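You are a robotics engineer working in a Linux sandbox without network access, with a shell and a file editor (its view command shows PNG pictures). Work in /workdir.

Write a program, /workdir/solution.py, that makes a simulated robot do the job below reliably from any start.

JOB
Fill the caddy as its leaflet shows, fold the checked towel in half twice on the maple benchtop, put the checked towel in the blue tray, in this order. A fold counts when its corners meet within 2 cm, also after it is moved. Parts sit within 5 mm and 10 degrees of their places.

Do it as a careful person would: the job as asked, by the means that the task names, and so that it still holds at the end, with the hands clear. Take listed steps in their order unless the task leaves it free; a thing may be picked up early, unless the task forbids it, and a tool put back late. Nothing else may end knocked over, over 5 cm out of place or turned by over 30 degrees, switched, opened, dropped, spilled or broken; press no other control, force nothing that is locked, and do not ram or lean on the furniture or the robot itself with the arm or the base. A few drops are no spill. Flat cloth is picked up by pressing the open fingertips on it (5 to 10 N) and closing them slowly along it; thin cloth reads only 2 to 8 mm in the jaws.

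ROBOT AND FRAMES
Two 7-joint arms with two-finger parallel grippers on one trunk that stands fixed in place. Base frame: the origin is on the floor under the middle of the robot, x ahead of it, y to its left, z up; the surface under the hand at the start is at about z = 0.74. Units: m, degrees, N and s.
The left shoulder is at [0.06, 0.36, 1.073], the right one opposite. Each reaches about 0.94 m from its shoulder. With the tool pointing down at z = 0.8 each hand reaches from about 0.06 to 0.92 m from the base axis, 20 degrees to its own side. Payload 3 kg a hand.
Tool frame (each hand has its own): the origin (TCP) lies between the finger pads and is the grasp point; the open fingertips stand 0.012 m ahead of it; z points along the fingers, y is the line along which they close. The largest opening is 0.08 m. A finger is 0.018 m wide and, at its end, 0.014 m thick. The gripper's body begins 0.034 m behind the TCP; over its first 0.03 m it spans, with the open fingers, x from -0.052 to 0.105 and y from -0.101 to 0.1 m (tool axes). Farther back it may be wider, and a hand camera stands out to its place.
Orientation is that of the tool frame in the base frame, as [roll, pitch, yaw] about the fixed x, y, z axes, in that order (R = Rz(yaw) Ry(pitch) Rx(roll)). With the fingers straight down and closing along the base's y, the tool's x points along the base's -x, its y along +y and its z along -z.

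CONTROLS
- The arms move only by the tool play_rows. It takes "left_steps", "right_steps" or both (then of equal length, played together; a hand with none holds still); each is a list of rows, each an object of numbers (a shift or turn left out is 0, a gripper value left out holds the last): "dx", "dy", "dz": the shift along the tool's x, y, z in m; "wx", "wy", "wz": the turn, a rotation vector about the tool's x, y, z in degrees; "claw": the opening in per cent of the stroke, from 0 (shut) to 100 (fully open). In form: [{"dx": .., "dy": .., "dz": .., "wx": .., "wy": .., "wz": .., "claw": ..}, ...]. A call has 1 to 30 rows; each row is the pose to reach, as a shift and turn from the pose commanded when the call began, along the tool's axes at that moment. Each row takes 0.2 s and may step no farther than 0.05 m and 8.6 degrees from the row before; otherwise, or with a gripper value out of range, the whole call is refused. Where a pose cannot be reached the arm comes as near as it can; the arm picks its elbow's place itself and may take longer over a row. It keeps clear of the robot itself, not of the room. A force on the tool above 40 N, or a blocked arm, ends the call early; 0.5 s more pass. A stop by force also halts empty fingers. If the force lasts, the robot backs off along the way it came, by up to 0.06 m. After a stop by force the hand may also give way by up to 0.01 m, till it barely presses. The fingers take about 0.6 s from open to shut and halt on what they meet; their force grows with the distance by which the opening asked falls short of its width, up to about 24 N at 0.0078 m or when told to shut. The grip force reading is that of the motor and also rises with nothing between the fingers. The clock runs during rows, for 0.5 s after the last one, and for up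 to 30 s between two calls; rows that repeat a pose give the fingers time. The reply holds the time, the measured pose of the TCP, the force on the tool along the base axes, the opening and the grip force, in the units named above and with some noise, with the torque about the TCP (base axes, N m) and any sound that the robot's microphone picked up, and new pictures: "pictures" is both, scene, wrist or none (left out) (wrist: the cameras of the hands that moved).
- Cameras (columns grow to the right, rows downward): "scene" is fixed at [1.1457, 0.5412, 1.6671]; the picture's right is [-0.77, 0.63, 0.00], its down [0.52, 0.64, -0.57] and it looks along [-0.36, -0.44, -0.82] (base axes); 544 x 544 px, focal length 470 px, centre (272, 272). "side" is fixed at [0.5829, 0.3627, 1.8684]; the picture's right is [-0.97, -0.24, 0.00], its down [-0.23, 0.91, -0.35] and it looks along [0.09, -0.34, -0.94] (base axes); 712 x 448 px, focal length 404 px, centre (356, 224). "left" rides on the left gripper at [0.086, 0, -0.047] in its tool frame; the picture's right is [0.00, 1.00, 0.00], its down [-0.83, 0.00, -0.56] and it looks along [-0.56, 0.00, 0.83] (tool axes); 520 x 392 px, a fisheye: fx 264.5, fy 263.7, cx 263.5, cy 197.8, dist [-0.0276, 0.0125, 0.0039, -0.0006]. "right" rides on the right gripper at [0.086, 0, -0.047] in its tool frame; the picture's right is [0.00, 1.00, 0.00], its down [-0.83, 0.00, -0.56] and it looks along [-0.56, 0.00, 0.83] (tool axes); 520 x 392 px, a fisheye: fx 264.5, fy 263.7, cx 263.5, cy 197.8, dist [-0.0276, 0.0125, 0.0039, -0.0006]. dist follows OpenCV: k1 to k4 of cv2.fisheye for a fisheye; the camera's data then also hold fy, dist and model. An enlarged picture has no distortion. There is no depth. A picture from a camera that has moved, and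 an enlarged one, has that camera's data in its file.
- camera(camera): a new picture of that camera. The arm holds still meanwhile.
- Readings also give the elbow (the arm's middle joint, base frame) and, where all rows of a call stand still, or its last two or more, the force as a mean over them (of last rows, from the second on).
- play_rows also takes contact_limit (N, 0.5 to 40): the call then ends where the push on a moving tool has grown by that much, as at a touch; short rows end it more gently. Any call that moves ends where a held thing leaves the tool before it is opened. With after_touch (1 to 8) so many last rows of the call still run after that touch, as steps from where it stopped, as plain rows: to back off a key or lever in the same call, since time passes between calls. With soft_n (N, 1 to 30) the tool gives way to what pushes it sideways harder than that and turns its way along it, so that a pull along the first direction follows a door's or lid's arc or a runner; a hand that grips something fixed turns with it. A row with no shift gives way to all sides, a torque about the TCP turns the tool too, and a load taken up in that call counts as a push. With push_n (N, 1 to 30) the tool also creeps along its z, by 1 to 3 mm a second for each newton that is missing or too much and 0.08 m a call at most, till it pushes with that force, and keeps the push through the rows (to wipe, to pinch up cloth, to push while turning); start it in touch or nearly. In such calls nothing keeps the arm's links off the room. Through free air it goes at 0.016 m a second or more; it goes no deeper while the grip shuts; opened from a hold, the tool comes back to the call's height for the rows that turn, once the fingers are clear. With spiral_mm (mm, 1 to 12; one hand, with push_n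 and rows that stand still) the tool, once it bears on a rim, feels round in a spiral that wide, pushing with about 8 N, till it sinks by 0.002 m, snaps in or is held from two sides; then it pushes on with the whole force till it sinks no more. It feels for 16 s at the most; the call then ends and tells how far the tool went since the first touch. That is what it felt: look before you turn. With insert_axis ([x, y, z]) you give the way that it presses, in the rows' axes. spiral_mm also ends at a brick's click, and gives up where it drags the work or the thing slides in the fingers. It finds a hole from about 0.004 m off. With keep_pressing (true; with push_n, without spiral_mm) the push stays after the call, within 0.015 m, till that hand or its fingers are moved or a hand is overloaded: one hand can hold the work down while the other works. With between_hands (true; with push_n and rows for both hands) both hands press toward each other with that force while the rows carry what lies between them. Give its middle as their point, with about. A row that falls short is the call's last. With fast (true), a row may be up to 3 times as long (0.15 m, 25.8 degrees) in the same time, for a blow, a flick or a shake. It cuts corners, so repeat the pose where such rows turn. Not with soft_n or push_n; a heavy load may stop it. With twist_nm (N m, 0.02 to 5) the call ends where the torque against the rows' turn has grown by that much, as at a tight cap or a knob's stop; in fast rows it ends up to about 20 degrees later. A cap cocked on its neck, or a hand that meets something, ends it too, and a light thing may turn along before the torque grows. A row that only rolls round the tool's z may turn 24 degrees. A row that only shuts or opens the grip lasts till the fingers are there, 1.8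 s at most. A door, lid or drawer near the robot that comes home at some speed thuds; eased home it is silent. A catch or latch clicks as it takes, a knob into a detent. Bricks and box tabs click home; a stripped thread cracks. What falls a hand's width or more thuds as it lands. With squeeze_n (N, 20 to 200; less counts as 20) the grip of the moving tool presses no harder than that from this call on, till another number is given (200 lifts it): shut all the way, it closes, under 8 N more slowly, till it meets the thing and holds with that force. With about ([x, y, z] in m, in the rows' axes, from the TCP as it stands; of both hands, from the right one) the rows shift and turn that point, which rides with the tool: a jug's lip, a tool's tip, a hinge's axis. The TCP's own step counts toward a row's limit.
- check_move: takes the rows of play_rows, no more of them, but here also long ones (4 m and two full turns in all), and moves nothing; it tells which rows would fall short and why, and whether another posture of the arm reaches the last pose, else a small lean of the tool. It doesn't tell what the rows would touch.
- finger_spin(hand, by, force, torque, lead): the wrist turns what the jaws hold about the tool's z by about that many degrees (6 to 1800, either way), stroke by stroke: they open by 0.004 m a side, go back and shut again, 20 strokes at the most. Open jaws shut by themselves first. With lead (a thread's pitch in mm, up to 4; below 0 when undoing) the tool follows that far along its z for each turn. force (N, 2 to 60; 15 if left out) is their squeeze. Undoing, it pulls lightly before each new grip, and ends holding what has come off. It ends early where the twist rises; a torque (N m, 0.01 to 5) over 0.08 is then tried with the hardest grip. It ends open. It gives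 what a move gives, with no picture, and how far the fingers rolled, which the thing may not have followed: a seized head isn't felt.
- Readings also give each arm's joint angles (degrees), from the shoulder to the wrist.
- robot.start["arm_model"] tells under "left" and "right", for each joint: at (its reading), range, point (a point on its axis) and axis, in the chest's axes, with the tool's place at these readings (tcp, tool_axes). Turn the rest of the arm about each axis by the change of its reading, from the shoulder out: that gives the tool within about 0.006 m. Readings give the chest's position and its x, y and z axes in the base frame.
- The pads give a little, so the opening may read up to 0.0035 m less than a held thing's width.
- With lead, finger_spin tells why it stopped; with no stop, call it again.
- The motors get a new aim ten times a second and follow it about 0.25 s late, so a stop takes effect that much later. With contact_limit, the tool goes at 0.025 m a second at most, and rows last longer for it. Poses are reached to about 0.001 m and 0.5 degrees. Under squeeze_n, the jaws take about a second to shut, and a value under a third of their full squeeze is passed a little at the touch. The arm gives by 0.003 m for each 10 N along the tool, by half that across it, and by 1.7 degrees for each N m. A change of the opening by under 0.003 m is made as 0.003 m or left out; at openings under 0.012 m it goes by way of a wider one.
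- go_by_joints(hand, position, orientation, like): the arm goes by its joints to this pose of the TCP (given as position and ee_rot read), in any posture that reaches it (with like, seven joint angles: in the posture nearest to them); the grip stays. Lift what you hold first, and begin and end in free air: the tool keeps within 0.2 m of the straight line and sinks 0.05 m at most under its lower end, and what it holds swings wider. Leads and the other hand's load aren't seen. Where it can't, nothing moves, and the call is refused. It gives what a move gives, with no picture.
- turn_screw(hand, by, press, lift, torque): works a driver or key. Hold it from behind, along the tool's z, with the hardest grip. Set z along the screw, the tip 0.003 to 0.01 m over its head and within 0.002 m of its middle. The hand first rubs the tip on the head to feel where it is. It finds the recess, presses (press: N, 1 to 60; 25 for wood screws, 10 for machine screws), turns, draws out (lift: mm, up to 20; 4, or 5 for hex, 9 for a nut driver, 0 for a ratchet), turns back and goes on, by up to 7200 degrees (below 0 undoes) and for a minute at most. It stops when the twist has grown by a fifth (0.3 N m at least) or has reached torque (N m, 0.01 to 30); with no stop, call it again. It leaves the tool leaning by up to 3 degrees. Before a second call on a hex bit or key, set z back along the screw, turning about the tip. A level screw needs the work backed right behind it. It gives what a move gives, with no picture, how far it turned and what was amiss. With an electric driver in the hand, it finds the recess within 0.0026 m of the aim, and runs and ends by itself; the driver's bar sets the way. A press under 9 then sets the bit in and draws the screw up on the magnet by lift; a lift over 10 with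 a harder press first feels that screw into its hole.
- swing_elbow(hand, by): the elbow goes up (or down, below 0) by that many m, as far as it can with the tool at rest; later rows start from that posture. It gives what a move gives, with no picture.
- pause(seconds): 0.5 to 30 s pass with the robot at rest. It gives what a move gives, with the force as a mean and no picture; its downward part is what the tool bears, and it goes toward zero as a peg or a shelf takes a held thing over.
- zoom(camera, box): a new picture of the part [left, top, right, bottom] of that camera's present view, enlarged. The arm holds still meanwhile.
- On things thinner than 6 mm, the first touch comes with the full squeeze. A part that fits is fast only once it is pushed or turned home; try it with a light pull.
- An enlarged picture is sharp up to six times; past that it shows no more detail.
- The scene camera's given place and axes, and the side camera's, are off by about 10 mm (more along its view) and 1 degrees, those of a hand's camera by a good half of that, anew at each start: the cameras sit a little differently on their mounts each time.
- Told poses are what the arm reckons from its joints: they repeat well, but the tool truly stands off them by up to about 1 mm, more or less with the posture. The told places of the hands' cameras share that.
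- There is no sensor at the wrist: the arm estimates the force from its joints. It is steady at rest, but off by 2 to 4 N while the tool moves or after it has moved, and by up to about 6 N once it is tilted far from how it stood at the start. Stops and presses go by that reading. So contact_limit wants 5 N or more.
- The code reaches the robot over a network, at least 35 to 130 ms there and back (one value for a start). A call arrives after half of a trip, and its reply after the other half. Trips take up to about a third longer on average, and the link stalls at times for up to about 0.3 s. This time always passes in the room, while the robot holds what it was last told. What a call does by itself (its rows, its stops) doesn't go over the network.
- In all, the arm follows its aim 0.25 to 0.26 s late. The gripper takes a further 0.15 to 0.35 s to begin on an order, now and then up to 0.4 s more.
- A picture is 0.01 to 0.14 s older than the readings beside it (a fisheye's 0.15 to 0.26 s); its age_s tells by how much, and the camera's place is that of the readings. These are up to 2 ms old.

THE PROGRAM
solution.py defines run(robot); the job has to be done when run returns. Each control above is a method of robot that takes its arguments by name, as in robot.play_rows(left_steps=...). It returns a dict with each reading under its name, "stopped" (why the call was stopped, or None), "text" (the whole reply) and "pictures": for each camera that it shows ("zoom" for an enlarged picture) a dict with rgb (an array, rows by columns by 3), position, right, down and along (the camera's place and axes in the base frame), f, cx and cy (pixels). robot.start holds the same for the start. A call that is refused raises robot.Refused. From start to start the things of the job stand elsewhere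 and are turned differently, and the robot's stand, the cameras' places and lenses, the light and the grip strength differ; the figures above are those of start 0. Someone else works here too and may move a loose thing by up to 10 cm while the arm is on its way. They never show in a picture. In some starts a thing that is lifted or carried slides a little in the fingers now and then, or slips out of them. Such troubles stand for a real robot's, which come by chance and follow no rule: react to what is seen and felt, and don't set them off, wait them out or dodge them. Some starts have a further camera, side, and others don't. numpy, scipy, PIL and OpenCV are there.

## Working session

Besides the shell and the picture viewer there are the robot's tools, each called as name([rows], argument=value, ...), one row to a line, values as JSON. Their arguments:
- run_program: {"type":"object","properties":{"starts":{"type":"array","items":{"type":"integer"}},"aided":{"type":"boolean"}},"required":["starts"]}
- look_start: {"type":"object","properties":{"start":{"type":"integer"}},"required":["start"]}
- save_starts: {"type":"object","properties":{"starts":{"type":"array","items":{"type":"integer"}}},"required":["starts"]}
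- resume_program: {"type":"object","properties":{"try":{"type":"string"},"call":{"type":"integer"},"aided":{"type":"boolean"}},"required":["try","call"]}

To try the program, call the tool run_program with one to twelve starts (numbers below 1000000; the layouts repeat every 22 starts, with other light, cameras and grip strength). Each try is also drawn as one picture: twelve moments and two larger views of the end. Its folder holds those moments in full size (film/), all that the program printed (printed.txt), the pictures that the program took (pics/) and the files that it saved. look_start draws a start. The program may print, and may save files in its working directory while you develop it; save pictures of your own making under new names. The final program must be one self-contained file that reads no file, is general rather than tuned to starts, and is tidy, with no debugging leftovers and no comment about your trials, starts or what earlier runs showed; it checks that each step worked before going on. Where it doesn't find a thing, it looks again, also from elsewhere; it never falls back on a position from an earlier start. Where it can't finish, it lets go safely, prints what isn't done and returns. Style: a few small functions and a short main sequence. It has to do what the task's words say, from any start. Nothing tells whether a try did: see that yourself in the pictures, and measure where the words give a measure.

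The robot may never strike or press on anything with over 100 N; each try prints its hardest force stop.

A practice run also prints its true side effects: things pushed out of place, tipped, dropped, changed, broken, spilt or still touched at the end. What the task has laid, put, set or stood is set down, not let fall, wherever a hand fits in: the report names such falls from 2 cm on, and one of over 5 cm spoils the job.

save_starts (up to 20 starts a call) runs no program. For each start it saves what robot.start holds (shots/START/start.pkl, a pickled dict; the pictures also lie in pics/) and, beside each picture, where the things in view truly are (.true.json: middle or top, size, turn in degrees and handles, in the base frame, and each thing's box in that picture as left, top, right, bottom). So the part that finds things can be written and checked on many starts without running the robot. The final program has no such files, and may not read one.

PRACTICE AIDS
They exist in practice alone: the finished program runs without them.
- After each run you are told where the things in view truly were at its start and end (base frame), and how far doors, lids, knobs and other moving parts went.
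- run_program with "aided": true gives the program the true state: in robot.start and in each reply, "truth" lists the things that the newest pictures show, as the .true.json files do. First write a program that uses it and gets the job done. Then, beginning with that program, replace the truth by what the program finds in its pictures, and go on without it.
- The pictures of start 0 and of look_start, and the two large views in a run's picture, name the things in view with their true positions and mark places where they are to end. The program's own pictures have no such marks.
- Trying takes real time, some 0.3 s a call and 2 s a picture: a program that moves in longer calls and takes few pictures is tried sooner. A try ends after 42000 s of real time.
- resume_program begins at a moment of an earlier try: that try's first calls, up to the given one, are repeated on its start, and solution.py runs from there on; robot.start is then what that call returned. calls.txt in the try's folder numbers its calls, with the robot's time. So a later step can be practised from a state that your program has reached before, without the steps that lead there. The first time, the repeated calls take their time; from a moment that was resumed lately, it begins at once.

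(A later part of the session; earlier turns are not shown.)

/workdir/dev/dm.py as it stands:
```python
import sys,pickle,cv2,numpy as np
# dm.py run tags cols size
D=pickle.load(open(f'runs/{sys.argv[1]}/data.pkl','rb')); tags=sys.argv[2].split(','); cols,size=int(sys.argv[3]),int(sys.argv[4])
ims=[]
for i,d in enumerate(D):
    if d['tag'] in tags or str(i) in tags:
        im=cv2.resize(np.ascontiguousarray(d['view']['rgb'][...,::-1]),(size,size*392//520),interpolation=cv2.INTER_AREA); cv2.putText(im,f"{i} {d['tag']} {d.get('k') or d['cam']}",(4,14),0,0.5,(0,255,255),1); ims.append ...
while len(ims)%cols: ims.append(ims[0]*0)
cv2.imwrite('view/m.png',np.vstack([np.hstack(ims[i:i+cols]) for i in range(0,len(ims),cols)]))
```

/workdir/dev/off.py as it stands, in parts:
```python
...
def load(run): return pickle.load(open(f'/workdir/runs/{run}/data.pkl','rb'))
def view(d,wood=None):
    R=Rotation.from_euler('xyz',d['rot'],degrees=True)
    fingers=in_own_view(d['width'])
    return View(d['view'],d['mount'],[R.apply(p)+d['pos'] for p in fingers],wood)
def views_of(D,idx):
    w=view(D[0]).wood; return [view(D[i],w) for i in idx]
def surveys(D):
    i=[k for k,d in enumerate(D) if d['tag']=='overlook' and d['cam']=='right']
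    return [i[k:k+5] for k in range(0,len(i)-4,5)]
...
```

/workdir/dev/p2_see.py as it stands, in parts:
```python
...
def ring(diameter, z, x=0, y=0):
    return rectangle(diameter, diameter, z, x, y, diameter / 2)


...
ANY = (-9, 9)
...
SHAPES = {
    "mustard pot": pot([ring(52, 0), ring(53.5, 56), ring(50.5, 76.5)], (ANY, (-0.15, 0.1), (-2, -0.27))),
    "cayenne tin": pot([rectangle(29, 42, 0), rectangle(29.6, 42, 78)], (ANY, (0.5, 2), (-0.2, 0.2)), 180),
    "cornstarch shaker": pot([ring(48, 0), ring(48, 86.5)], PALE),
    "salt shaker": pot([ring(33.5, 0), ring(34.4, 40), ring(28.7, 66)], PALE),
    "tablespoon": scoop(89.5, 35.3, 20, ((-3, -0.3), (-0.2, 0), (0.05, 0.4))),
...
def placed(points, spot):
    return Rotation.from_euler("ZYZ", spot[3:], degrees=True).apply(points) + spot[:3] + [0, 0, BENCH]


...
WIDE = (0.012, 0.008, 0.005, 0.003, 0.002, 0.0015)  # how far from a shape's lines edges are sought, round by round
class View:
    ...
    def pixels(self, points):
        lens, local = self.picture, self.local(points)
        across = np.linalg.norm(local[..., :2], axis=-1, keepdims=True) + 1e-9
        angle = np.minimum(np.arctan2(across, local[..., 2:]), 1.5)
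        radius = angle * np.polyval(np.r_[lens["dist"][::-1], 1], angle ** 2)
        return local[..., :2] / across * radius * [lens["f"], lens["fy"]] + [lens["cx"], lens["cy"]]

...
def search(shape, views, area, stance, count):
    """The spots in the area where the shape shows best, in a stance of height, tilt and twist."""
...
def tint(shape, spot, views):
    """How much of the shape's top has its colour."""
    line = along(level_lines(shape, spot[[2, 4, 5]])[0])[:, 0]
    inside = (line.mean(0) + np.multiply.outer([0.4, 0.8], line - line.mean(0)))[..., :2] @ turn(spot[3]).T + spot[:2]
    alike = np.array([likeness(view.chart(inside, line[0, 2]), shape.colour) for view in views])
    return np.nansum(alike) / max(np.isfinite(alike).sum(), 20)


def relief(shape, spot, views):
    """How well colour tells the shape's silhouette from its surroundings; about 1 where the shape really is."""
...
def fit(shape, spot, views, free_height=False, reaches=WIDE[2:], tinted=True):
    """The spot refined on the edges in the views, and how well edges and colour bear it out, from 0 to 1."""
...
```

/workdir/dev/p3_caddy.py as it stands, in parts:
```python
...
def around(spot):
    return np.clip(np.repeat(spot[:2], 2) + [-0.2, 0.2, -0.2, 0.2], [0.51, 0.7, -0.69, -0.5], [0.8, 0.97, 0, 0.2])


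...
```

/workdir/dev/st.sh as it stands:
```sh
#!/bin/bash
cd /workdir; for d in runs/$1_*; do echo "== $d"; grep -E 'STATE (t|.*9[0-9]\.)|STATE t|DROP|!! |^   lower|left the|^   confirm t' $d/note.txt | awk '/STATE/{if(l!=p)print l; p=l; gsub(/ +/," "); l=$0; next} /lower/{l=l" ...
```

```bash
cd /workdir; dev/st.sh 088 2>&1 | head -120
```

```text
== runs/088_start1
 L-0.3 L4.7 L0.5 L5.2 L0.5 L5.6 L-0.1 L4.6
 T [ 0.625 -0.341 0. 284.626 0. 0. ] ([0.626, -0.34, 0.75], -76.0, 0) q0.94 q0.85 L0.7 DROP late
 T [ 0.761 -0.237 0.013 191.534 90. 80.763] ([0.752, -0.238, 0.754], -78.0, 90) q0.65 q0.67 L-0.6 L7.3
 T [ 0.703 -0.312 0. 330.133 0. 0. ] ([0.703, -0.311, 0.75], -30.0, 0) q0.93 q0.78 L-0.5 DROP high
 T [ 0.714 -0.259 0. 65.752 0. 0. ] ([0.714, -0.258, 0.75], 66.0, 0) q0.92 q0.81 L-0.3 DROP late
 T [ 0.793 -0.217 0.011 300.396 0. 0. ] ([0.794, -0.215, 0.762], -58.0, 0) q0.66 q0.79 L0.0 L17.9
 T [ 0.65 -0.2 0. 270.811 0. 0. ] ([0.651, -0.198, 0.75], -89.0, 0) q0.92 q0.85 L10.0
 T [ 0.65 -0.2 0. 270.841 0. 0. ] ([0.651, -0.198, 0.75], -89.0, 0) q0.9 q0.85 L-0.2 L7.1 q0.71
 t [ 0.606 -0.171 0. 276.103 0. 0. ] ([0.605, -0.17, 0.748], -87.0, 0) q0.8 q0.96 L0.0 DROP late
 t [ 0.789 -0.308 0.011 268.063 0. 0. ] ([0.79, -0.307, 0.76], -91.0, 0) q0.65 q0.68 L9.7
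 t [ 0.789 -0.309 0.011 268.581 0. 0. ] ([0.791, -0.308, 0.76], -91.0, 0) q0.73 q0.72 L9.9
 t [ 0.791 -0.312 0.011 269.038 0. 0. ] ([0.792, -0.311, 0.76], -90.0, 0) q0.69 q0.75 L8.6
 t [ 0.79 -0.312 0.01 268.517 0. 0. ] ([0.792, -0.311, 0.76], -91.0, 0) q0.7 q0.57 L9.7
 t [ 0.791 -0.312 0.011 268.192 0. 0. ] ([0.793, -0.311, 0.76], -91.0, 0) q0.64 q0.71 L10.1
 t [ 0.791 -0.315 0.012 268.768 0. 0. ] ([0.794, -0.314, 0.76], -90.0, 0) q0.66 q0.71 L9.2
 t [ 0.795 -0.318 0.01 269.342 0. 0. ] ([0.795, -0.317, 0.76], -89.0, 0) q0.66 q0.77 L9.5
 t [ 0.792 -0.319 0.012 269.375 0. 0. ] ([0.795, -0.317, 0.76], -91.0, 0) q0.7 q0.77 L8.9
 t [ 0.793 -0.319 0.012 269.195 0. 0. ] ([0.795, -0.317, 0.76], -90.0, 0) q0.67 q0.75 L9.4
 t [ 0.793 -0.319 0.011 269.16 0. 0. ] ([0.795, -0.318, 0.76], -90.0, 0) q0.62 q0.74 L9.2
 t [ 0.793 -0.318 0.011 268.244 0. 0. ] ([0.794, -0.318, 0.76], -91.0, 0) q0.69 q0.75 L8.6
 t [ 0.792 -0.319 0.01 267.735 0. 0. ] ([0.794, -0.317, 0.76], -92.0, 0) q0.64 q0.55 L9.8
 t [ 0.794 -0.319 0.011 267.018 0. 0. ] ([0.795, -0.318, 0.76], -92.0, 0) q0.67 q0.74 L9.2
 t [ 0.794 -0.319 0.01 266.763 0. 0. ] ([0.795, -0.318, 0.76], -92.0, 0) q0.6 q0.6 L9.8
 t [ 0.794 -0.32 0.011 268.136 0. 0. ] ([0.796, -0.318, 0.76], -92.0, 0) q0.62 q0.73 L10.3
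 t [ 0.794 -0.32 0.01 267.982 0. 0. ] ([0.796, -0.319, 0.76], -91.0, 0) q0.65 q0.7 L9.8 !!fill_caddy
== runs/088_start10
 L-0.1 L4.9 L0.2 L5.1 L0.3 L4.9 L0.3 L5.6
 T [ 0.61 -0.281 0. 281.101 0. 0. ] ([0.61, -0.28, 0.75], -79.0, 0) q0.94 q0.92 L0.3 DROP late
 T [ 0.771 -0.291 0. 257.831 0. 0. ] ([0.771, -0.29, 0.75], -102.0, 0) q0.91 q0.9 L0.1 DROP high
 T [ 0.71 -0.243 0. 61.696 0. 0. ] ([0.71, -0.242, 0.75], 62.0, 0) q0.91 !!confirm
 T [ 0.721 -0.339 0. 71.59 0. 0. ] ([0.721, -0.339, 0.75], 71.0, 0) q0.93 q0.92 L0.0 DROP late
 T [ 0.809 -0.302 0.012 302.934 0. 0. ] ([0.809, -0.302, 0.762], -57.0, 0) q0.71 q0.81 L0.5 L15.1
 T [ 0.681 -0.319 0. 269.523 0. 0. ] ([0.681, -0.318, 0.75], -90.0, 0) q0.93 q0.96 L-0.2 L4.9 q0.74
 t [ 0.629 -0.081 0. 302.884 0. 0. ] ([0.629, -0.079, 0.748], -57.0, 0) q0.85 q0.77 L1.0 DROP late
 t [ 0.801 -0.395 0.01 253.497 0. 0. ] ([0.801, -0.395, 0.76], -106.0, 0) q0.68 q0.68 L9.4
 t [ 0.799 -0.392 0.011 252.846 0. 0. ] ([0.799, -0.391, 0.76], -107.0, 0) q0.72 q0.7 L9.9
 t [ 0.8 -0.392 0.011 252.817 0. 0. ] ([0.8, -0.392, 0.76], -106.0, 0) q0.68 q0.66 L9.4
 t [ 0.8 -0.392 0.012 251.414 0. 0. ] ([0.801, -0.392, 0.76], -108.0, 0) q0.74 q0.7 L9.9
 t [ 0.801 -0.393 0.011 251.937 0. 0. ] ([0.801, -0.393, 0.76], -108.0, 0) q0.69 q0.67 L8.8
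 t [ 0.802 -0.394 0.01 249.132 0. 0. ] ([0.802, -0.393, 0.76], -110.0, 0) q0.69 q0.71 L11.3
 t [ 0.803 -0.395 0.01 249.006 0. 0. ] ([0.802, -0.394, 0.76], -110.0, 0) q0.73 q0.66 L9.5
 t [ 0.801 -0.391 0.011 249.843 0. 0. ] ([0.801, -0.391, 0.76], -110.0, 0) q0.66 q0.68 L10.2
 t [ 0.801 -0.396 0.011 251.171 0. 0. ] ([0.801, -0.395, 0.76], -108.0, 0) q0.68 q0.68 L8.8
 t [ 0.8 -0.394 0.012 251.122 0. 0. ] ([0.8, -0.394, 0.76], -109.0, 0) q0.69 q0.73 L9.7
 t [ 0.801 -0.395 0.01 250.108 0. 0. ] ([0.8, -0.394, 0.76], -108.0, 0) q0.64 q0.61 L10.3
 t [ 0.8 -0.395 0.013 252.014 0. 0. ] ([0.801, -0.394, 0.76], -108.0, 0) q0.72 q0.74 L8.8
 t [ 0.8 -0.398 0.01 251.714 0. 0. ] ([0.8, -0.398, 0.76], -108.0, 0) q0.7 q0.54 L10.1
 t [ 0.799 -0.399 0.011 251.608 0. 0. ] ([0.799, -0.398, 0.76], -108.0, 0) q0.66 q0.59 L9.4
 t [ 0.8 -0.399 0.011 250.145 0. 0. ] ([0.799, -0.399, 0.76], -108.0, 0) q0.68 q0.61 L9.5
 t [ 0.799 -0.4 0.012 252.135 0. 0. ] ([0.8, -0.399, 0.76], -108.0, 0) q0.67 q0.56 L8.3
 t [ 0.801 -0.4 0.01 251.06 0. 0. ] ([0.801, -0.399, 0.76], -108.0, 0) q0.68 q0.59 L10.2
 t [ 0.801 -0.4 0.011 251.364 0. 0. ] ([0.801, -0.4, 0.76], -108.0, 0) q0.68 q0.55 L8.9 !!fill_caddy
== runs/088_start16
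 L-0.4 L4.6
 cayenne tin [ 0.672 -0.08 0. 82.285 0. 0. ] ([0.673, -0.079, 0.779], -98.0, 0) L0.3 L4.5 !!confirm
 cornstarch shaker [ 0.634 -0.466 0. 0. 0. 0. ] ([0.633, -0.466, 0.783], -90.0, 0) L-0.2 L20.1 L4.4 L-0.4 L4.6
 T [ 0.58 -0.287 0. 267.178 0. 0. ] ([0.58, -0.286, 0.75], -93.0, 0) q0.93 q0.83 L0.6 DROP late
 T [ 0.746 -0.28 0. 288.579 0. 0. ] ([0.746, -0.28, 0.75], -71.0, 0) q0.91 q0.72 L-0.2 DROP high
 T [ 0.664 -0.232 0.02 354.344 180. 90. ] ([0.664, -0.232, 0.75], 85.0, 180) q0.86 q0.88 L0.6 L12.8
 T [ 0.679 -0.261 0.013 92.428 90. -80.763] ([0.679, -0.251, 0.754], 2.0, 90) q0.79 q0.85 L-0.2 L6.7
 T [ 0.656 -0.312 0. 209.652 0. 0. ] ([0.657, -0.312, 0.75], -151.0, 0) q0.91 q0.85 L0.5 DROP late
 T [ 0.778 -0.283 0.011 265.705 0. 0. ] ([0.778, -0.283, 0.762], -94.0, 0) q0.83 q0.77 L-0.1 L13.6
 T [ 0.68 -0.316 0. 270.214 0. 0. ] ([0.68, -0.316, 0.75], -90.0, 0) q0.92 q0.84 L-0.4 L5.9 q0.73
 t [ 0.587 -0.128 0. 288.035 0. 0. ] ([0.587, -0.128, 0.748], -72.0, 0) q0.9 q0.95 L-0.3 DROP late
 t [ 0.811 -0.379 0.01 290.951 0. 0. ] ([0.812, -0.378, 0.76], -68.0, 0) q0.67 q0.81 L12.0
 t [ 0.812 -0.38 0.01 293.034 0. 0. ] ([0.812, -0.38, 0.76], -65.0, 0) q0.63 q0.64 L12.5
 t [ 0.812 -0.381 0.01 293.335 0. 0. ] ([0.812, -0.38, 0.76], -65.0, 0) q0.64 q0.63 L12.9
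 t [ 0.81 -0.38 0.011 292.663 0. 0. ] ([0.811, -0.379, 0.76], -66.0, 0) q0.7 q0.72 L10.3
 t [ 0.812 -0.379 0.009 293.317 0. 0. ] ([0.812, -0.379, 0.76], -65.0, 0) q0.74 q0.67 L13.1
 t [ 0.812 -0.378 0.009 293.612 0. 0. ] ([0.812, -0.377, 0.76], -65.0, 0) q0.73 q0.68 L13.0
 t [ 0.811 -0.378 0.01 292.995 0. 0. ] ([0.811, -0.378, 0.76], -65.0, 0) q0.72 q0.72 L12.9
 t [ 0.81 -0.378 0.01 292.968 0. 0. ] ([0.81, -0.377, 0.76], -65.0, 0) q0.71 q0.69 L12.4
 t [ 0.811 -0.378 0.01 292.91 0. 0. ] ([0.811, -0.377, 0.76], -65.0, 0) q0.65 q0.72 L12.6
 t [ 0.812 -0.377 0.01 293.331 0. 0. ] ([0.812, -0.377, 0.76], -65.0, 0) q0.7 q0.67 L12.8
 t [ 0.811 -0.377 0.01 293.587 0. 0. ] ([0.811, -0.376, 0.76], -65.0, 0) q0.75 q0.72 L0.5 L8.3
 t [ 0.657 -0.398 0. 239.896 0. 0. ] ([0.658, -0.398, 0.748], -120.0, 0) q0.92 q0.81 L0.7 DROP high
 t [ 0.74 -0.348 0.015 201.528 180. 90. ] ([0.74, -0.349, 0.748], -69.0, 180) q0.84 q0.82 L0.2 L7.7
 t [ 0.709 -0.355 0.01 268.481 90. 84.547] ([0.709, -0.363, 0.75], -2.0, 90) q0.83 q0.92 L0.5 L5.0
 t [ 0.707 -0.355 0. -3.592 0. 0. ] ([0.707, -0.355, 0.748], -4.0, 0) q0.89 q0.97 L-0.1 DROP high
 t [ 0.76 -0.329 0.015 -4.194 180. 90. ] ([0.76, -0.33, 0.748], 85.0, 180) q0.84 q0.77 L-0.7 L6.2 !!fill_caddy
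== runs/088_start2
 L0.1 L5.2 L0.5 L5.5 L0.3 SLIP
 cornstarch shaker [ 0.744 -0.383 0.024 185.67 90. 0. ] ([0.701, -0.389, 0.764], -87.0, 90) L0.7 L12.6
 cornstarch shaker [ 0.715 -0.381 0.024 270.345 90. 0. ] ([0.716, -0.424, 0.764], 0.0, 90) L0.5 L13.7 L-0.9 L4.4
 salt shaker [ 0.7 -0.209 0. 0. 0. 0. ] ([0.7, -0.209, 0.774], -97.0, 0) L-0.2 SLIP !!confirm !!plan_move L0.1 L0.4 L0.4 L-0.3 L-0.8 L-0.4 L-0.1
 salt shaker [ 0.703 -0.423 0.017 169.731 90. 0. ] ([0.672, -0.418, 0.756], -100.0, 92) L0.5 L15.1
 salt shaker [ 0.709 -0.408 0.017 -88.384 90. 0. ] ([0.71, -0.44, 0.756], 0.0, 92) L0.6 L14.4 !!confirm L0.1 L11.5
 T [ 0.628 -0.383 0. 267.692 0. 0. ] ([0.628, -0.384, 0.75], -92.0, 0) q0.94 q0.86 L-0.4 DROP late L0.3 L5.5
 T [ 0.747 -0.287 0. 272.817 0. 0. ] ([0.748, -0.288, 0.75], -87.0, 0) q0.89 q0.73 L0.8 DROP high L0.4 L21.4 L8.0
 T [ 0.701 -0.337 0. 46.512 0. 0. ] ([0.702, -0.338, 0.75], 46.0, 0) q0.91 q0.9 L0.0 DROP late L-0.0 L19.4 L6.5
 T [ 0.787 -0.283 0.011 278.383 0. 0. ] ([0.788, -0.283, 0.762], -81.0, 0) q0.76 q0.76 L-0.4 L14.1
 T [ 0.682 -0.319 0. 270.27 0. 0. ] ([0.682, -0.319, 0.75], -90.0, 0) q0.95 q0.87 L0.4 L7.6 q0.7
 t [ 0.607 -0.05 0. 263.82 0. 0. ] ([0.608, -0.05, 0.748], -96.0, 0) q0.89 q0.8 L-0.4 DROP late !!fill_caddy
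== runs/088_start4
 !!confirm L-0.2 L5.0 L-0.7 L4.8 L0.0 L4.7 L0.6 L5.1
 T [ 0.605 -0.325 0. 267.001 0. 0. ] ([0.604, -0.325, 0.75], -93.0, 0) q0.91 q0.88 L0.0 DROP late
 T [ 0.779 -0.218 0.011 273.653 0. 0. ] ([0.779, -0.218, 0.762], -86.0, 0) q0.85 q0.86 L0.0 L18.0
 T [ 0.652 -0.2 0. 269.545 0. 0. ] ([0.652, -0.2, 0.75], -90.0, 0) q0.84 q0.83 L9.5
 T [ 0.652 -0.2 0. 269.742 0. 0. ] ([0.652, -0.2, 0.75], -90.0, 0) q0.84 q0.82 L9.9
 T [ 0.65 -0.201 0. 270.601 0. 0. ] ([0.65, -0.201, 0.75], -89.0, 0) q0.87 q0.84 L9.6
 T [ 0.65 -0.201 0. 270.738 0. 0. ] ([0.65, -0.201, 0.75], -89.0, 0) q0.92 q0.86 L9.9
 T [ 0.652 -0.231 0. 276.88 0. 0. ] ([0.652, -0.231, 0.75], -83.0, 0) q0.92 q0.87 L0.0 SLIP
 T [ 0.681 -0.339 0. 97.026 0. 0. ] ([0.681, -0.34, 0.75], 97.0, 0) q0.92 q0.89 L0.2 DROP late
 T [ 0.769 -0.231 0.015 229.672 0. 0. ] ([0.772, -0.23, 0.76], -128.0, 12) q0.73 q0.74 L0.2 L31.3
 T [ 0.625 -0.231 0.032 181.898 180. 90. ] ([0.622, -0.231, 0.756], -92.0, 44) !!confirm
 T [ 0.625 -0.231 0.032 181.396 180. 90. ] ([0.622, -0.231, 0.756], -92.0, 44) q0.43 q0.33 L0.7 SLIP
 T [ 0.644 -0.304 0. 337.729 0. 0. ] ([0.643, -0.305, 0.75], -22.0, 0) q0.92 q0.92 L-0.2 L7.3 q0.78
 t [ 0.602 -0.186 0. 252.22 0. 0. ] ([0.601, -0.186, 0.748], -108.0, 0) q0.9 q0.81 L0.3 DROP late
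 t [ 0.714 -0.291 0.015 178.434 180. 90. ] ([0.715, -0.291, 0.748], -91.0, 180) q0.86 q0.89 L-0.2 L6.4
 t [ 0.679 -0.294 0.01 266.914 90. 84.547] ([0.679, -0.302, 0.75], -4.0, 90) q0.83 q0.94 L0.4 L4.6
 t [ 0.677 -0.299 0. 355.818 0. 0. ] ([0.677, -0.299, 0.748], -4.0, 0) q0.9 q0.93 L0.2 DROP high
 t [ 0.733 -0.255 0. 126.973 0. 0. ] ([0.733, -0.255, 0.748], 127.0, 0) q0.86 q0.85 L0.8 DROP high
 t [ 0.677 -0.352 0. 279.339 0. 0. ] ([0.677, -0.352, 0.748], -80.0, 0) q0.86 q0.78 L0.3 DROP late
 t [ 0.702 -0.345 0.015 206.528 180. 90. ] ([0.701, -0.345, 0.748], -63.0, 180) q0.84 q0.87 L-0.5 L6.4
 t [ 0.677 -0.354 0.01 269.974 90. 84.547] ([0.677, -0.362, 0.75], -1.0, 90) q0.8 q0.95 L0.8 L4.8
 t [ 0.677 -0.361 0. 351.259 0. 0. ] ([0.677, -0.361, 0.748], -9.0, 0) q0.84 q0.92 L-0.1 L6.7 q0.65
== runs/088_start5
 L0.6 L5.4 L0.3 L20.2 L4.6 L0.4 L5.5 L1.1 L5.8
 T [ 0.582 -0.285 0. 256.085 0. 0. ] ([0.582, -0.285, 0.75], -104.0, 0) q0.95 q0.89 L-0.1 DROP late
```

```bash
cd /workdir && grep -E 'STATE t|plan_move t|lower' runs/088_start1/note.txt | tail -16 | cut -c1-220; echo; grep -E 'STATE t|plan_move t|lower' runs/088_start7/note.txt | tail -12 | cut -c1-220
```

```text
   STATE teaspoon [  0.794  -0.319   0.01  266.763   0.      0.   ] ([0.795, -0.318, 0.76], -92.0, 0)
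   plan_move teaspoon [ 0.793 -0.336  0.77  41.763  0.     0.   ] [ 0.68  -0.32   0.762 45.     0.     0.   ]
474 1395.1 ['lower', 'pick_up'] stopped in row 8 (right hand): the force on the tool changed by as much as was asked; the commanded pose now l 
   lower 9.8 0.0281
   STATE teaspoon [  0.793  -0.319   0.012 266.558   0.      0.   ] ([0.795, -0.318, 0.76], -92.0, 0)
   plan_move teaspoon [ 0.792 -0.336  0.772 41.558 10.     0.   ] [ 0.68  -0.32   0.762 45.    10.     0.   ]
491 1451.3 ['lower', 'pick_up'] stopped in row 8 (right hand): the force on the tool changed by as much as was asked; the commanded pose now l 
   lower 9.5 0.0275
   STATE teaspoon [  0.794  -0.32    0.011 268.136   0.      0.   ] ([0.796, -0.318, 0.76], -92.0, 0)
   plan_move teaspoon [ 0.793 -0.337  0.771 43.136 10.     0.   ] [ 0.68  -0.32   0.762 45.    10.     0.   ]
508 1516.0 ['lower', 'pick_up'] stopped in row 9 (right hand): the force on the tool changed by as much as was asked; the commanded pose now l 
   lower 10.3 0.0279
   STATE teaspoon [  0.794  -0.32    0.01  267.982   0.      0.   ] ([0.796, -0.319, 0.76], -91.0, 0)
   plan_move teaspoon [ 0.793 -0.337  0.77  42.982 10.     0.   ] [ 0.68  -0.32   0.762 45.    10.     0.   ]
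525 1572.5 ['lower', 'pick_up'] stopped in row 8 (right hand): the force on the tool changed by as much as was asked; the commanded pose now l 
   lower 9.8 0.0279

   STATE teaspoon [  0.798  -0.387   0.01  292.281   0.      0.   ] ([0.797, -0.385, 0.76], -65.0, 0)
   plan_move teaspoon [  0.804  -0.402   0.77  -22.719   0.     -5.   ] [  0.68   -0.41    0.762 135.      0.     -5.   ]
512 1576.0 ['lower', 'pick_up'] stopped in row 8 (right hand): the force on the tool changed by as much as was asked; the commanded pose now l 
   lower 12.3 0.0283
   STATE teaspoon [  0.797  -0.388   0.009 294.06    0.      0.   ] ([0.797, -0.387, 0.76], -64.0, 0)
   plan_move teaspoon [  0.804  -0.404   0.769 -20.94    0.     -5.   ] [  0.68   -0.41    0.762 135.      0.     -5.   ]
530 1633.5 ['lower', 'pick_up'] stopped in row 7 (right hand): the force on the tool changed by as much as was asked; the commanded pose now l 
   lower 12.8 0.0285
   STATE teaspoon [  0.796  -0.39    0.01  296.56    0.      0.   ] ([0.796, -0.389, 0.76], -62.0, 0)
   plan_move teaspoon [  0.804  -0.406   0.77  -18.44   20.      0.   ] [  0.65   -0.38    0.762 -45.     20.      0.   ]
548 1693.7 ['lower', 'pick_up'] stopped in row 9 (right hand): the force on the tool changed by as much as was asked; the commanded pose now l 
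   lower 8.5 0.0283
```

```bash
cd /workdir && grep -vE "locate (cay|corn|salt|tab|tea|caddy)|look" runs/088_start8/note.txt | head -16 | cut -c1-200; echo; grep -E "salt|lower|left the" runs/088_start2/note.txt | grep -v "stopped in row" | sed -n '14,90p' | cut -c1-190; python dev/dm.py 088_start8 7,8,9,10,11,13 3 400 2>&1 | tail -1
```

```text
   locate mustard pot True [ 0.785 -0.16   0.     0.     0.     0.   ] 0.83 err [-0.3, -0.3, 0.0] 0.0 0
   STATE mustard pot [ 0.785 -0.161  0.     0.     0.     0.   ] ([0.785, -0.16, 0.778], -90.0, 0)
   plan_move mustard pot [ 0.785 -0.161  0.799  0.     5.     0.   ] [ 0.854 -0.252  0.805 -2.222  5.     0.   ]
   confirm mustard pot 0.93 [0.4 1.4 0.  0. ] err [-0.0, 0.7, 0.0] 0.0 0
   confirm mustard pot 0.95 [0.6 0.  0.  0. ] err [0.6, 0.8, 0.0] 0.0 0
   lower 0.6 0.0689
20 68.5 ['carry', 'move_part'] stopped in row 8 (right hand): the held thing left the tool; the commanded pose is now the measured one 
21 68.9 ['grip', '_lg'] stopped in row 1 (right hand): the held thing left the tool; the commanded pose is now the measured one 
   locate mustard pot False [ 0.786 -0.159  0.     0.     0.     0.   ] 0.0 err [-7.2, -89.0, 11.0] 0.0 90
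   locate mustard pot False [ 0.786 -0.159  0.     0.     0.     0.   ] 0.0 err [-7.2, -89.0, 11.0] 0.0 90
   locate mustard pot False [ 0.786 -0.159  0.     0.     0.     0.   ] 0.0 err [-7.2, -89.0, 11.0] 0.0 90
   locate mustard pot False [ 0.786 -0.159  0.     0.     0.     0.   ] 0.03 err [-7.2, -89.0, 11.0] 0.0 90
   locate mustard pot False [ 0.786 -0.159  0.     0.     0.     0.   ] 0.0 err [-7.2, -89.0, 11.0] 0.0 90
   locate mustard pot False [ 0.786 -0.159  0.     0.     0.     0.   ] 0.0 err [-7.2, -89.0, 11.0] 0.0 90
   locate mustard pot False [ 0.786 -0.159  0.     0.     0.     0.   ] 0.0 err [-7.2, -89.0, 11.0] 0.0 90
   grip 0.08779999999999999 [0.0798]

   lower -0.9 0.0641
   lower 4.4 0.049
   STATE salt shaker [ 0.7   -0.209  0.     0.     0.     0.   ] ([0.7, -0.209, 0.774], -97.0, 0)
   plan_move salt shaker [ 0.7   -0.209  0.789 50.    25.     0.   ] [ 0.881 -0.417  0.795 52.925 25.     0.   ]
   confirm salt shaker 0.98 [0.1 0.5 0.  0. ] err [-0.1, 0.8, 0.0] 0.0 0
   confirm salt shaker 0.76 [1.2 1.5 0.  0. ] err [1.1, 2.4, 0.0] 0.0 0
   lower -0.2 0.0499
   locate salt shaker True [ 0.885 -0.366  0.019  0.     0.     0.   ] 0.39 err [212.5, 51.7, 37.3] 0.0 92
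   STATE salt shaker [ 0.885 -0.366  0.019  0.     0.     0.   ] ([0.672, -0.418, 0.756], -100.0, 92)
   plan_move salt shaker [  0.885  -0.366   0.808 -60.     15.      0.   ] [  0.88   -0.418   0.795 -57.113  15.      0.   ]
   confirm salt shaker 0.53 [ 1.2 -2.3  0.   0. ] err [213.7, 49.5, 37.3] 0.0 92
   !! confirm the salt shaker is not where it should be
   locate salt shaker True [ 1.012 -0.342  0.016  0.     0.     0.   ] 0.43 err [340.0, 76.2, 34.1] 0.0 92
   STATE salt shaker [ 1.012 -0.342  0.016  0.     0.     0.   ] ([0.672, -0.418, 0.756], -100.0, 92)
   !! plan_move the hand cannot get at the salt shaker
   locate salt shaker True [ 0.881 -0.364  0.026  0.     0.     0.   ] 0.46 err [208.5, 54.0, 43.6] 0.0 92
   STATE salt shaker [ 0.881 -0.364  0.026  0.     0.     0.   ] ([0.672, -0.418, 0.756], -100.0, 92)
   plan_move salt shaker [  0.881  -0.364   0.815 -70.     25.      0.   ] [  0.88   -0.418   0.795 -67.123  25.      0.   ]
   confirm salt shaker 0.48 [ 1. -1.  0.  0.] err [209.6, 53.0, 43.6] 0.0 92
   confirm salt shaker 0.36 [ 1.4 -7.7  0.   0. ] err [210.9, 45.3, 43.6] 0.0 92
   locate salt shaker True [ 0.88  -0.362  0.028  0.     0.     0.   ] 0.47 err [208.0, 56.2, 46.0] 0.0 92
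   STATE salt shaker [ 0.88  -0.362  0.028  0.     0.     0.   ] ([0.672, -0.418, 0.756], -100.0, 92)
   plan_move salt shaker [  0.88   -0.362   0.817 -70.     20.      0.   ] [  0.88   -0.418   0.795 -67.07   20.      0.   ]
   confirm salt shaker 0.44 [ 1.1 -0.5  0.   0. ] err [209.0, 55.7, 46.0] 0.0 92
   confirm salt shaker 0.47 [0.7 2.2 0.  0. ] err [209.8, 57.9, 46.0] 0.0 92
   lower 0.1 0.0499
   locate salt shaker True [ 0.879 -0.361  0.029  0.     0.     0.   ] 0.48 err [206.9, 56.6, 47.0] 0.0 92
   STATE salt shaker [ 0.879 -0.361  0.029  0.     0.     0.   ] ([0.672, -0.418, 0.756], -100.0, 92)
   plan_move salt shaker [  0.879  -0.361   0.818 -70.     20.      0.   ] [  0.88   -0.418   0.795 -67.142  20.      0.   ]
   confirm salt shaker 0.38 [-0.6  0.9  0.   0. ] err [206.3, 57.5, 47.0] 0.0 92
   confirm salt shaker 0.4 [-1.3  2.5  0.   0. ] err [205.0, 60.0, 47.0] 0.0 92
   lower 0.4 0.0502
   locate salt shaker True [ 0.879 -0.361  0.03   0.     0.     0.   ] 0.47 err [206.5, 56.7, 48.0] 0.0 92
   STATE salt shaker [ 0.879 -0.361  0.03   0.     0.     0.   ] ([0.672, -0.418, 0.756], -100.0, 92)
   plan_move salt shaker [  0.879  -0.361   0.819 -70.     15.      0.   ] [  0.88   -0.418   0.795 -57.136  15.      0.   ]
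   confirm salt shaker 0.42 [0.2 0.5 0.  0. ] err [206.8, 57.2, 48.0] 0.0 92
   confirm salt shaker 0.45 [-2.   4.4  0.   0. ] err [204.8, 61.7, 48.0] 0.0 92
   lower 0.4 0.0506
   locate salt shaker True [ 0.879 -0.362  0.028  0.     0.     0.   ] 0.46 err [206.5, 55.7, 45.8] 0.0 92
   STATE salt shaker [ 0.879 -0.362  0.028  0.     0.     0.   ] ([0.672, -0.418, 0.756], -100.0, 92)
   plan_move salt shaker [  0.879  -0.362   0.817 -70.     15.      0.   ] [  0.88   -0.418   0.795 -57.144  15.      0.   ]
   confirm salt shaker 0.41 [ 0.3 -0.7  0.   0. ] err [206.9, 55.0, 45.8] 0.0 92
   confirm salt shaker 0.37 [-1.3  1.4  0.   0. ] err [205.6, 56.4, 45.8] 0.0 92
   lower -0.3 0.0506
   locate salt shaker True [ 0.878 -0.362  0.032  0.     0.     0.   ] 0.48 err [206.1, 56.3, 49.9] 0.0 92
   STATE salt shaker [ 0.878 -0.362  0.032  0.     0.     0.   ] ([0.672, -0.418, 0.756], -100.0, 92)
   plan_move salt shaker [  0.878  -0.362   0.821 -70.     15.      0.   ] [  0.88   -0.418   0.795 -57.159  15.      0.   ]
   confirm salt shaker 0.43 [-1.5  2.9  0.   0. ] err [204.6, 59.2, 49.9] 0.0 92
   confirm salt shaker 0.56 [-3.5  6.2  0.   0. ] err [201.1, 65.4, 49.9] 0.0 92
   locate salt shaker True [ 0.88  -0.362  0.029  0.     0.     0.   ] 0.49 err [207.7, 56.3, 46.7] 0.0 92
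   STATE salt shaker [ 0.88  -0.362  0.029  0.     0.     0.   ] ([0.672, -0.418, 0.756], -100.0, 92)
   plan_move salt shaker [  0.88   -0.362   0.818 -70.     25.      0.   ] [  0.88   -0.418   0.795 -67.141  25.      0.   ]
   confirm salt shaker 0.37 [-1.1  0.3  0.   0. ] err [206.6, 56.5, 46.7] 0.0 92
   confirm salt shaker 0.48 [-4.5  1.3  0.   0. ] err [202.1, 57.9, 46.7] 0.0 92
   lower -0.8 0.0502
   locate salt shaker True [ 0.88  -0.363  0.027  0.     0.     0.   ] 0.51 err [207.6, 54.9, 45.5] 0.0 92
   STATE salt shaker [ 0.88  -0.363  0.027  0.     0.     0.   ] ([0.672, -0.418, 0.756], -100.0, 92)
   plan_move salt shaker [  0.88   -0.363   0.816 -60.     15.      0.   ] [  0.88   -0.418   0.795 -57.141  15.      0.   ]
   confirm salt shaker 0.47 [0.  0.4 0.  0. ] err [207.6, 55.3, 45.5] 0.0 92
   confirm salt shaker 0.4 [0.3 1.2 0.  0. ] err [207.9, 56.5, 45.5] 0.0 92
   lower -0.4 0.0502
   locate salt shaker True [ 0.878 -0.363  0.028  0.     0.     0.   ] 0.47 err [205.5, 54.7, 45.5] 0.0 92
   STATE salt shaker [ 0.878 -0.363  0.028  0.     0.     0.   ] ([0.672, -0.418, 0.756], -100.0, 92)
   plan_move salt shaker [  0.878  -0.363   0.817 -70.     25.      0.   ] [  0.88   -0.418   0.795 -67.18   25.      0.   ]
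   confirm salt shaker 0.44 [-0.5 -0.7  0.   0. ] err [205.0, 54.0, 45.5] 0.0 92
   confirm salt shaker 0.46 [-3.6 -0.6  0.   0. ] err [201.4, 53.3, 45.5] 0.0 92
   lower -0.1 0.0506
   locate salt shaker True [ 0.876 -0.362  0.031  0.     0.     0.   ] 0.47 err [204.4, 55.9, 48.8] 0.0 92
   STATE salt shaker [ 0.876 -0.362  0.031  0.     0.     0.   ] ([0.672, -0.418, 0.756], -100.0, 92)
   plan_move salt shaker [  0.876  -0.362   0.82  -70.     15.      0.   ] [  0.88   -0.418   0.795 -57.229  15.      0.   ]
   confirm salt shaker 0.43 [-0.8  1.2  0.   0. ] err [203.5, 57.1, 48.8] 0.0 92
   confirm salt shaker 0.55 [-2.5  5.2  0.   0. ] err [201.0, 62.3, 48.8] 0.0 92
   locate salt shaker True [  0.703  -0.423   0.017 169.731  90.      0.   ] 0.7 err [-2.7, 0.7, 1.1] -0.3 92
   STATE salt shaker [  0.703  -0.423   0.017 169.731  90.      0.   ] ([0.672, -0.418, 0.756], -100.0, 92)
   plan_move salt shaker [  0.67   -0.417   0.761 -10.269   0.      0.   ] [ 0.71  -0.443  0.761 90.     0.     0.   ]
   confirm salt shaker 0.66 [-3.5 -0.1  0.  -0.7] err [-6.1, 1.1, 1.1] 0.1 92
   confirm salt shaker 0.69 [-2.1  1.3  0.   1.6] err [-8.4, 1.5, 1.1] -0.4 92
```

View /workdir/view/m.png

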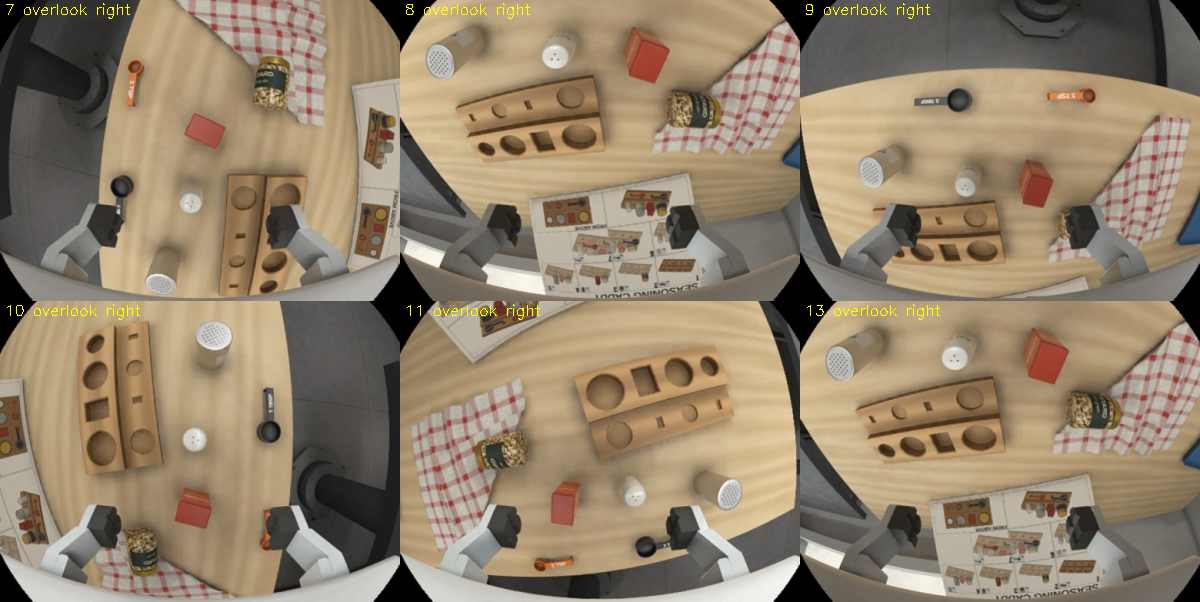

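```bash
cd /workdir
cat > dev/t36.py <<'E'
exec(open('/workdir/dev/off.py').read())
D=load('088_start2')
for i,d in enumerate(D):
    if d['cam']!='right': continue
    t=d['truth'].get('small salt shaker'); c=d['truth'].get('cornstarch shaker')
    if d['tag']!='overlook' and (t['tilt']>45 or c['tilt']>45): print(i,d['tag'],np.round(d['pos'],2),t['tilt'],c['tilt'],end=' | ')
print(); print(D[40]['truth']['small salt shaker']); print(load('088_start8')[12]['truth']['wholegrain mustard pot']); print(D[40]['truth']['cayenne tin'])
E
python dev/t36.py
```

```text
20 confirm [ 0.7  -0.39  0.93] 0 90 | 21 confirm [ 0.7  -0.39  0.81] 0 90 | 27 confirm [ 0.72 -0.45  0.93] 0 90 | 28 confirm [ 0.72 -0.45  0.81] 0 90 | 45 confirm [ 0.88 -0.37  0.93] 92 0 | 46 confirm [ 0.89 -0.37  0.85] 92 0 | 57 confirm [ 0.88 -0.36  0.93] 92 0 | 58 confirm [ 0.88 -0.36  0.85] 92 0 | 64 confirm [ 0.88 -0.36  0.93] 92 0 | 65 confirm [ 0.88 -0.36  0.86] 92 0 | 71 confirm [ 0.88 -0.36  0.93] 92 0 | 72 confirm [ 0.88 -0.36  0.86] 92 0 | 78 confirm [ 0.88 -0.36  0.93] 92 0 | 79 confirm [ 0.88 -0.36  0.86] 92 0 | 85 confirm [ 0.88 -0.36  0.93] 92 0 | 86 confirm [ 0.88 -0.36  0.86] 92 0 | 92 confirm [ 0.88 -0.36  0.93] 92 0 | 93 confirm [ 0.88 -0.36  0.86] 92 0 | 99 confirm [ 0.88 -0.36  0.93] 92 0 | 100 confirm [ 0.88 -0.36  0.86] 92 0 | 106 confirm [ 0.88 -0.36  0.93] 92 0 | 107 confirm [ 0.88 -0.36  0.86] 92 0 | 113 confirm [ 0.88 -0.36  0.93] 92 0 | 114 confirm [ 0.88 -0.36  0.86] 92 0 | 120 confirm [ 0.88 -0.36  0.93] 92 0 | 121 confirm [ 0.88 -0.36  0.86] 92 0 | 127 confirm [ 0.67 -0.42  0.93] 92 0 | 128 confirm [ 0.67 -0.42  0.8 ] 92 0 | 134 confirm [ 0.71 -0.46  0.93] 92 0 | 135 confirm [ 0.71 -0.46  0.8 ] 92 0 | 141 confirm [ 0.71 -0.42  0.93] 180 0 | 142 confirm [ 0.71 -0.41  0.83] 180 0 | 148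 confirm [ 0.71 -0.42  0.93] 180 0 | 149 confirm [ 0.71 -0.42  0.84] 180 0 | 150 confirm [ 0.88 -0.42  0.83] 179 0 | 151 confirm [ 0.88 -0.42  0.93] 172 0 | 152 confirm [ 0.63 -0.36  0.93] 172 0 | 153 confirm [ 0.63 -0.36  0.81] 172 0 | 159 confirm [ 0.88 -0.43  0.93] 172 0 | 160 confirm [ 0.88 -0.42  0.84] 172 0 | 161 confirm [ 0.88 -0.42  0.83] 173 0 | 162 confirm [ 0.88 -0.42  0.93] 172 0 | 163 confirm [ 0.74 -0.26  0.93] 172 0 | 164 confirm [ 0.74 -0.26  0.8 ] 172 0 | 170 confirm [ 0.88 -0.42  0.93] 172 0 | 171 confirm [ 0.88 -0.42  0.84] 172 0 | 172 confirm [ 0.88 -0.42  0.83] 171 0 | 173 confirm [ 0.88 -0.42  0.93] 172 0 | 174 confirm [ 0.68 -0.36  0.93] 172 0 | 175 confirm [ 0.68 -0.36  0.8 ] 172 0 | 181 confirm [ 0.88 -0.42  0.93] 172 0 | 182 confirm [ 0.88 -0.42  0.84] 172 0 | 183 confirm [ 0.88 -0.42  0.83] 172 0 | 184 confirm [ 0.88 -0.42  0.92] 172 0 | 185 confirm [ 0.78 -0.26  0.93] 172 0 | 186 confirm [ 0.78 -0.26  0.82] 172 0 | 192 confirm [ 0.68 -0.29  0.93] 172 0 | 193 confirm [ 0.68 -0.29  0.8 ] 172 0 | 194 confirm [ 0.8  -0.23  0.81] 172 0 | 195 confirm [ 0.8  -0.23  0.93] 172 0 | 196 confirm [ 0.61 -0.07  0.93] 172 0 | 197 confirm [ 0.61 -0.07  0.8 ] 172 0 | 
{'name': 'small salt shaker', 'centre': [0.672, -0.418, 0.756], 'size': [0.034, 0.034, 0.068], 'yaw': -100.0, 'tilt': 92, 'foot_top_z': [0.734, 0.777]}
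{'name': 'wholegrain mustard pot', 'centre': [0.793, -0.07, 0.767], 'size': [0.054, 0.054, 0.076], 'yaw': -2.0, 'tilt': 90, 'foot_top_z': [0.734, 0.8]}
{'name': 'cayenne tin', 'centre': [0.876, -0.291, 0.785], 'size': [0.03, 0.043, 0.078], 'yaw': 93.0, 'tilt': 0, 'foot_top_z': [0.746, 0.824]}
```

```bash
cd /workdir && cat > dev/t36.py <<'E'
exec(open('/workdir/dev/off.py').read())
def crop(D,i,name,size=200):
    v=view(D[i]); c=np.array(D[i]['truth'][name]['centre']); p=v.pixels(c); half=0.06*264/np.linalg.norm(c-v.picture['position']); s=size/(2*half)
    return cv2.warpAffine(np.ascontiguousarray(v.picture['rgb'][...,::-1]),np.array([[s,0,-(p[0]-half)*s],[0,s,-(p[1]-half)*s]]),(size,size),flags=cv2.INTER_CUBIC)
D=load('088_start2'); E=load('088_start8')
rows=[[crop(D,i,'small salt shaker') for i in (129,130,131,132,133,135)],
 [crop(D,i,'cornstarch shaker') for i in (15,16,17,18,19,21)],
 [crop(E,i,'wholegrain mustard pot') for i in (7,8,10,11,17,18)],
 [crop(D,i,'cayenne tin') for i in (0,1,2,4,9,10)]]
cv2.imwrite('/workdir/view/m.png',np.vstack([np.hstack(r) for r in rows]))
E
python dev/t36.py
```

```text
(no output)
```

View /workdir/view/m.png

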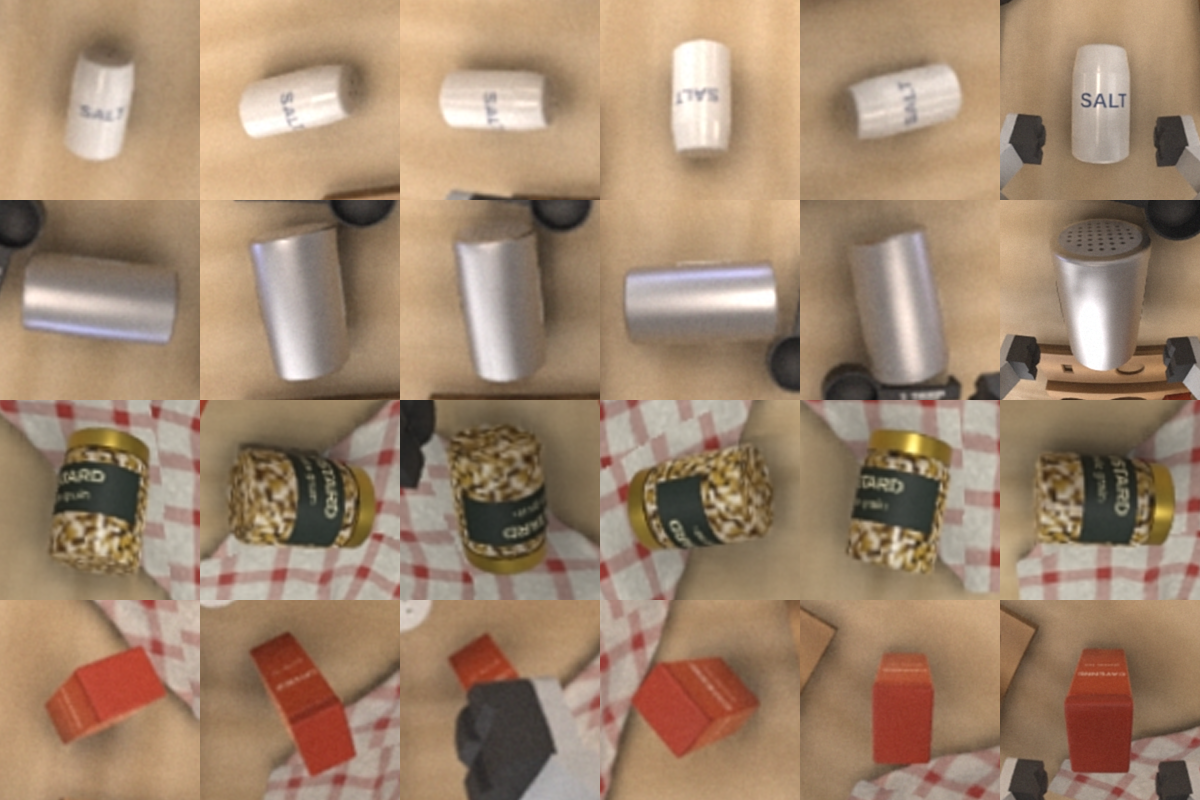

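```bash
cd /workdir && cat > dev/t37.py <<'E'
exec(open('/workdir/dev/off.py').read())
N={'mustard pot':'wholegrain mustard pot','cayenne tin':'cayenne tin','cornstarch shaker':'cornstarch shaker','salt shaker':'small salt shaker'}
COL={'mustard pot':((-3,-0.2),(-0.45,0.15),ANY)}
def job(a):
    run,k,name=a; D=load(run); idx=surveys(D)[k]; v=views_of(D,idx); t=D[idx[-1]]['truth'][N[name]]; t0=time.time()
    shape=SHAPES[name]; shape=shape._replace(colour=COL.get(name,(ANY,*shape.colour[1:])))
    st=(np.ptp(shape.solid[:,0])/2,90,0); out=[]
    for g in search(shape,v,(0.53,0.99,-0.7,0.2),st,5):
        f=fit(shape,g,v,reaches=WIDE,tinted=False); c=placed(np.array([0,0,t['size'][2]/2]),f.spot)
        out.append('d%d q%.2f t%.2f r%.2f'%(np.linalg.norm(c-t['centre'])*1000,f.quality,tint(shape,f.spot,v),relief(shape,f.spot,v)))
    return a,t['tilt'],out,round(time.time()-t0)
J=[('088_start8',k,'mustard pot') for k in (1,3,4)]+[('088_start2',k,'salt shaker') for k in (4,6,7)]+[('088_start2',k,'cornstarch shaker') for k in (1,2)]
with Pool(2) as p:
    for o in p.imap(job,J): print(*o,flush=True)
E
python dev/t37.py
```

```text
('088_start8', 1, 'mustard pot') 90 ['d191 q0.41 t0.99 r0.28', 'd192 q0.40 t0.99 r0.29', 'd191 q0.35 t0.93 r0.18', 'd210 q0.31 t0.98 r0.12', 'd191 q0.38 t0.93 r0.18'] 3
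('088_start8', 3, 'mustard pot') 90 ['d189 q0.43 t0.97 r0.29', 'd179 q0.38 t0.90 r0.16', 'd190 q0.39 t0.97 r0.30', 'd179 q0.39 t0.90 r0.16', 'd186 q0.42 t0.92 r0.18'] 3
('088_start8', 4, 'mustard pot') 90 ['d196 q0.29 t0.95 r0.19', 'd196 q0.34 t0.95 r0.19', 'd217 q0.34 t1.00 r0.19', 'd216 q0.33 t1.00 r0.20', 'd281 q0.31 t0.99 r0.21'] 3
('088_start2', 4, 'salt shaker') 92 ['d1 q0.82 t0.98 r0.83', 'd3 q0.66 t0.97 r0.79', 'd8 q0.62 t0.93 r0.59', 'd16 q0.70 t0.95 r0.64', 'd3 q0.66 t0.97 r0.79'] 3
('088_start2', 6, 'salt shaker') 92 ['d1 q0.83 t0.97 r0.81', 'd3 q0.65 t0.96 r0.76', 'd9 q0.63 t0.92 r0.58', 'd16 q0.71 t0.95 r0.64', 'd3 q0.65 t0.96 r0.77'] 3
('088_start2', 7, 'salt shaker') 92 ['d1 q0.89 t1.00 r1.03', 'd3 q0.65 t1.00 r0.98', 'd12 q0.59 t0.98 r0.72', 'd16 q0.66 t0.98 r0.76', 'd1 q0.90 t1.00 r1.03'] 3
('088_start2', 1, 'cornstarch shaker') 90 ['d2 q0.51 t0.85 r0.63', 'd2 q0.51 t0.85 r0.62', 'd21 q0.49 t0.78 r0.30', 'd22 q0.49 t0.77 r0.30', 'd13 q0.38 t0.77 r0.36'] 3
('088_start2', 2, 'cornstarch shaker') 90 ['d0 q0.63 t0.87 r0.75', 'd0 q0.63 t0.87 r0.75', 'd0 q0.63 t0.87 r0.75', 'd0 q0.63 t0.87 r0.75', 'd0 q0.63 t0.87 r0.75'] 3
```

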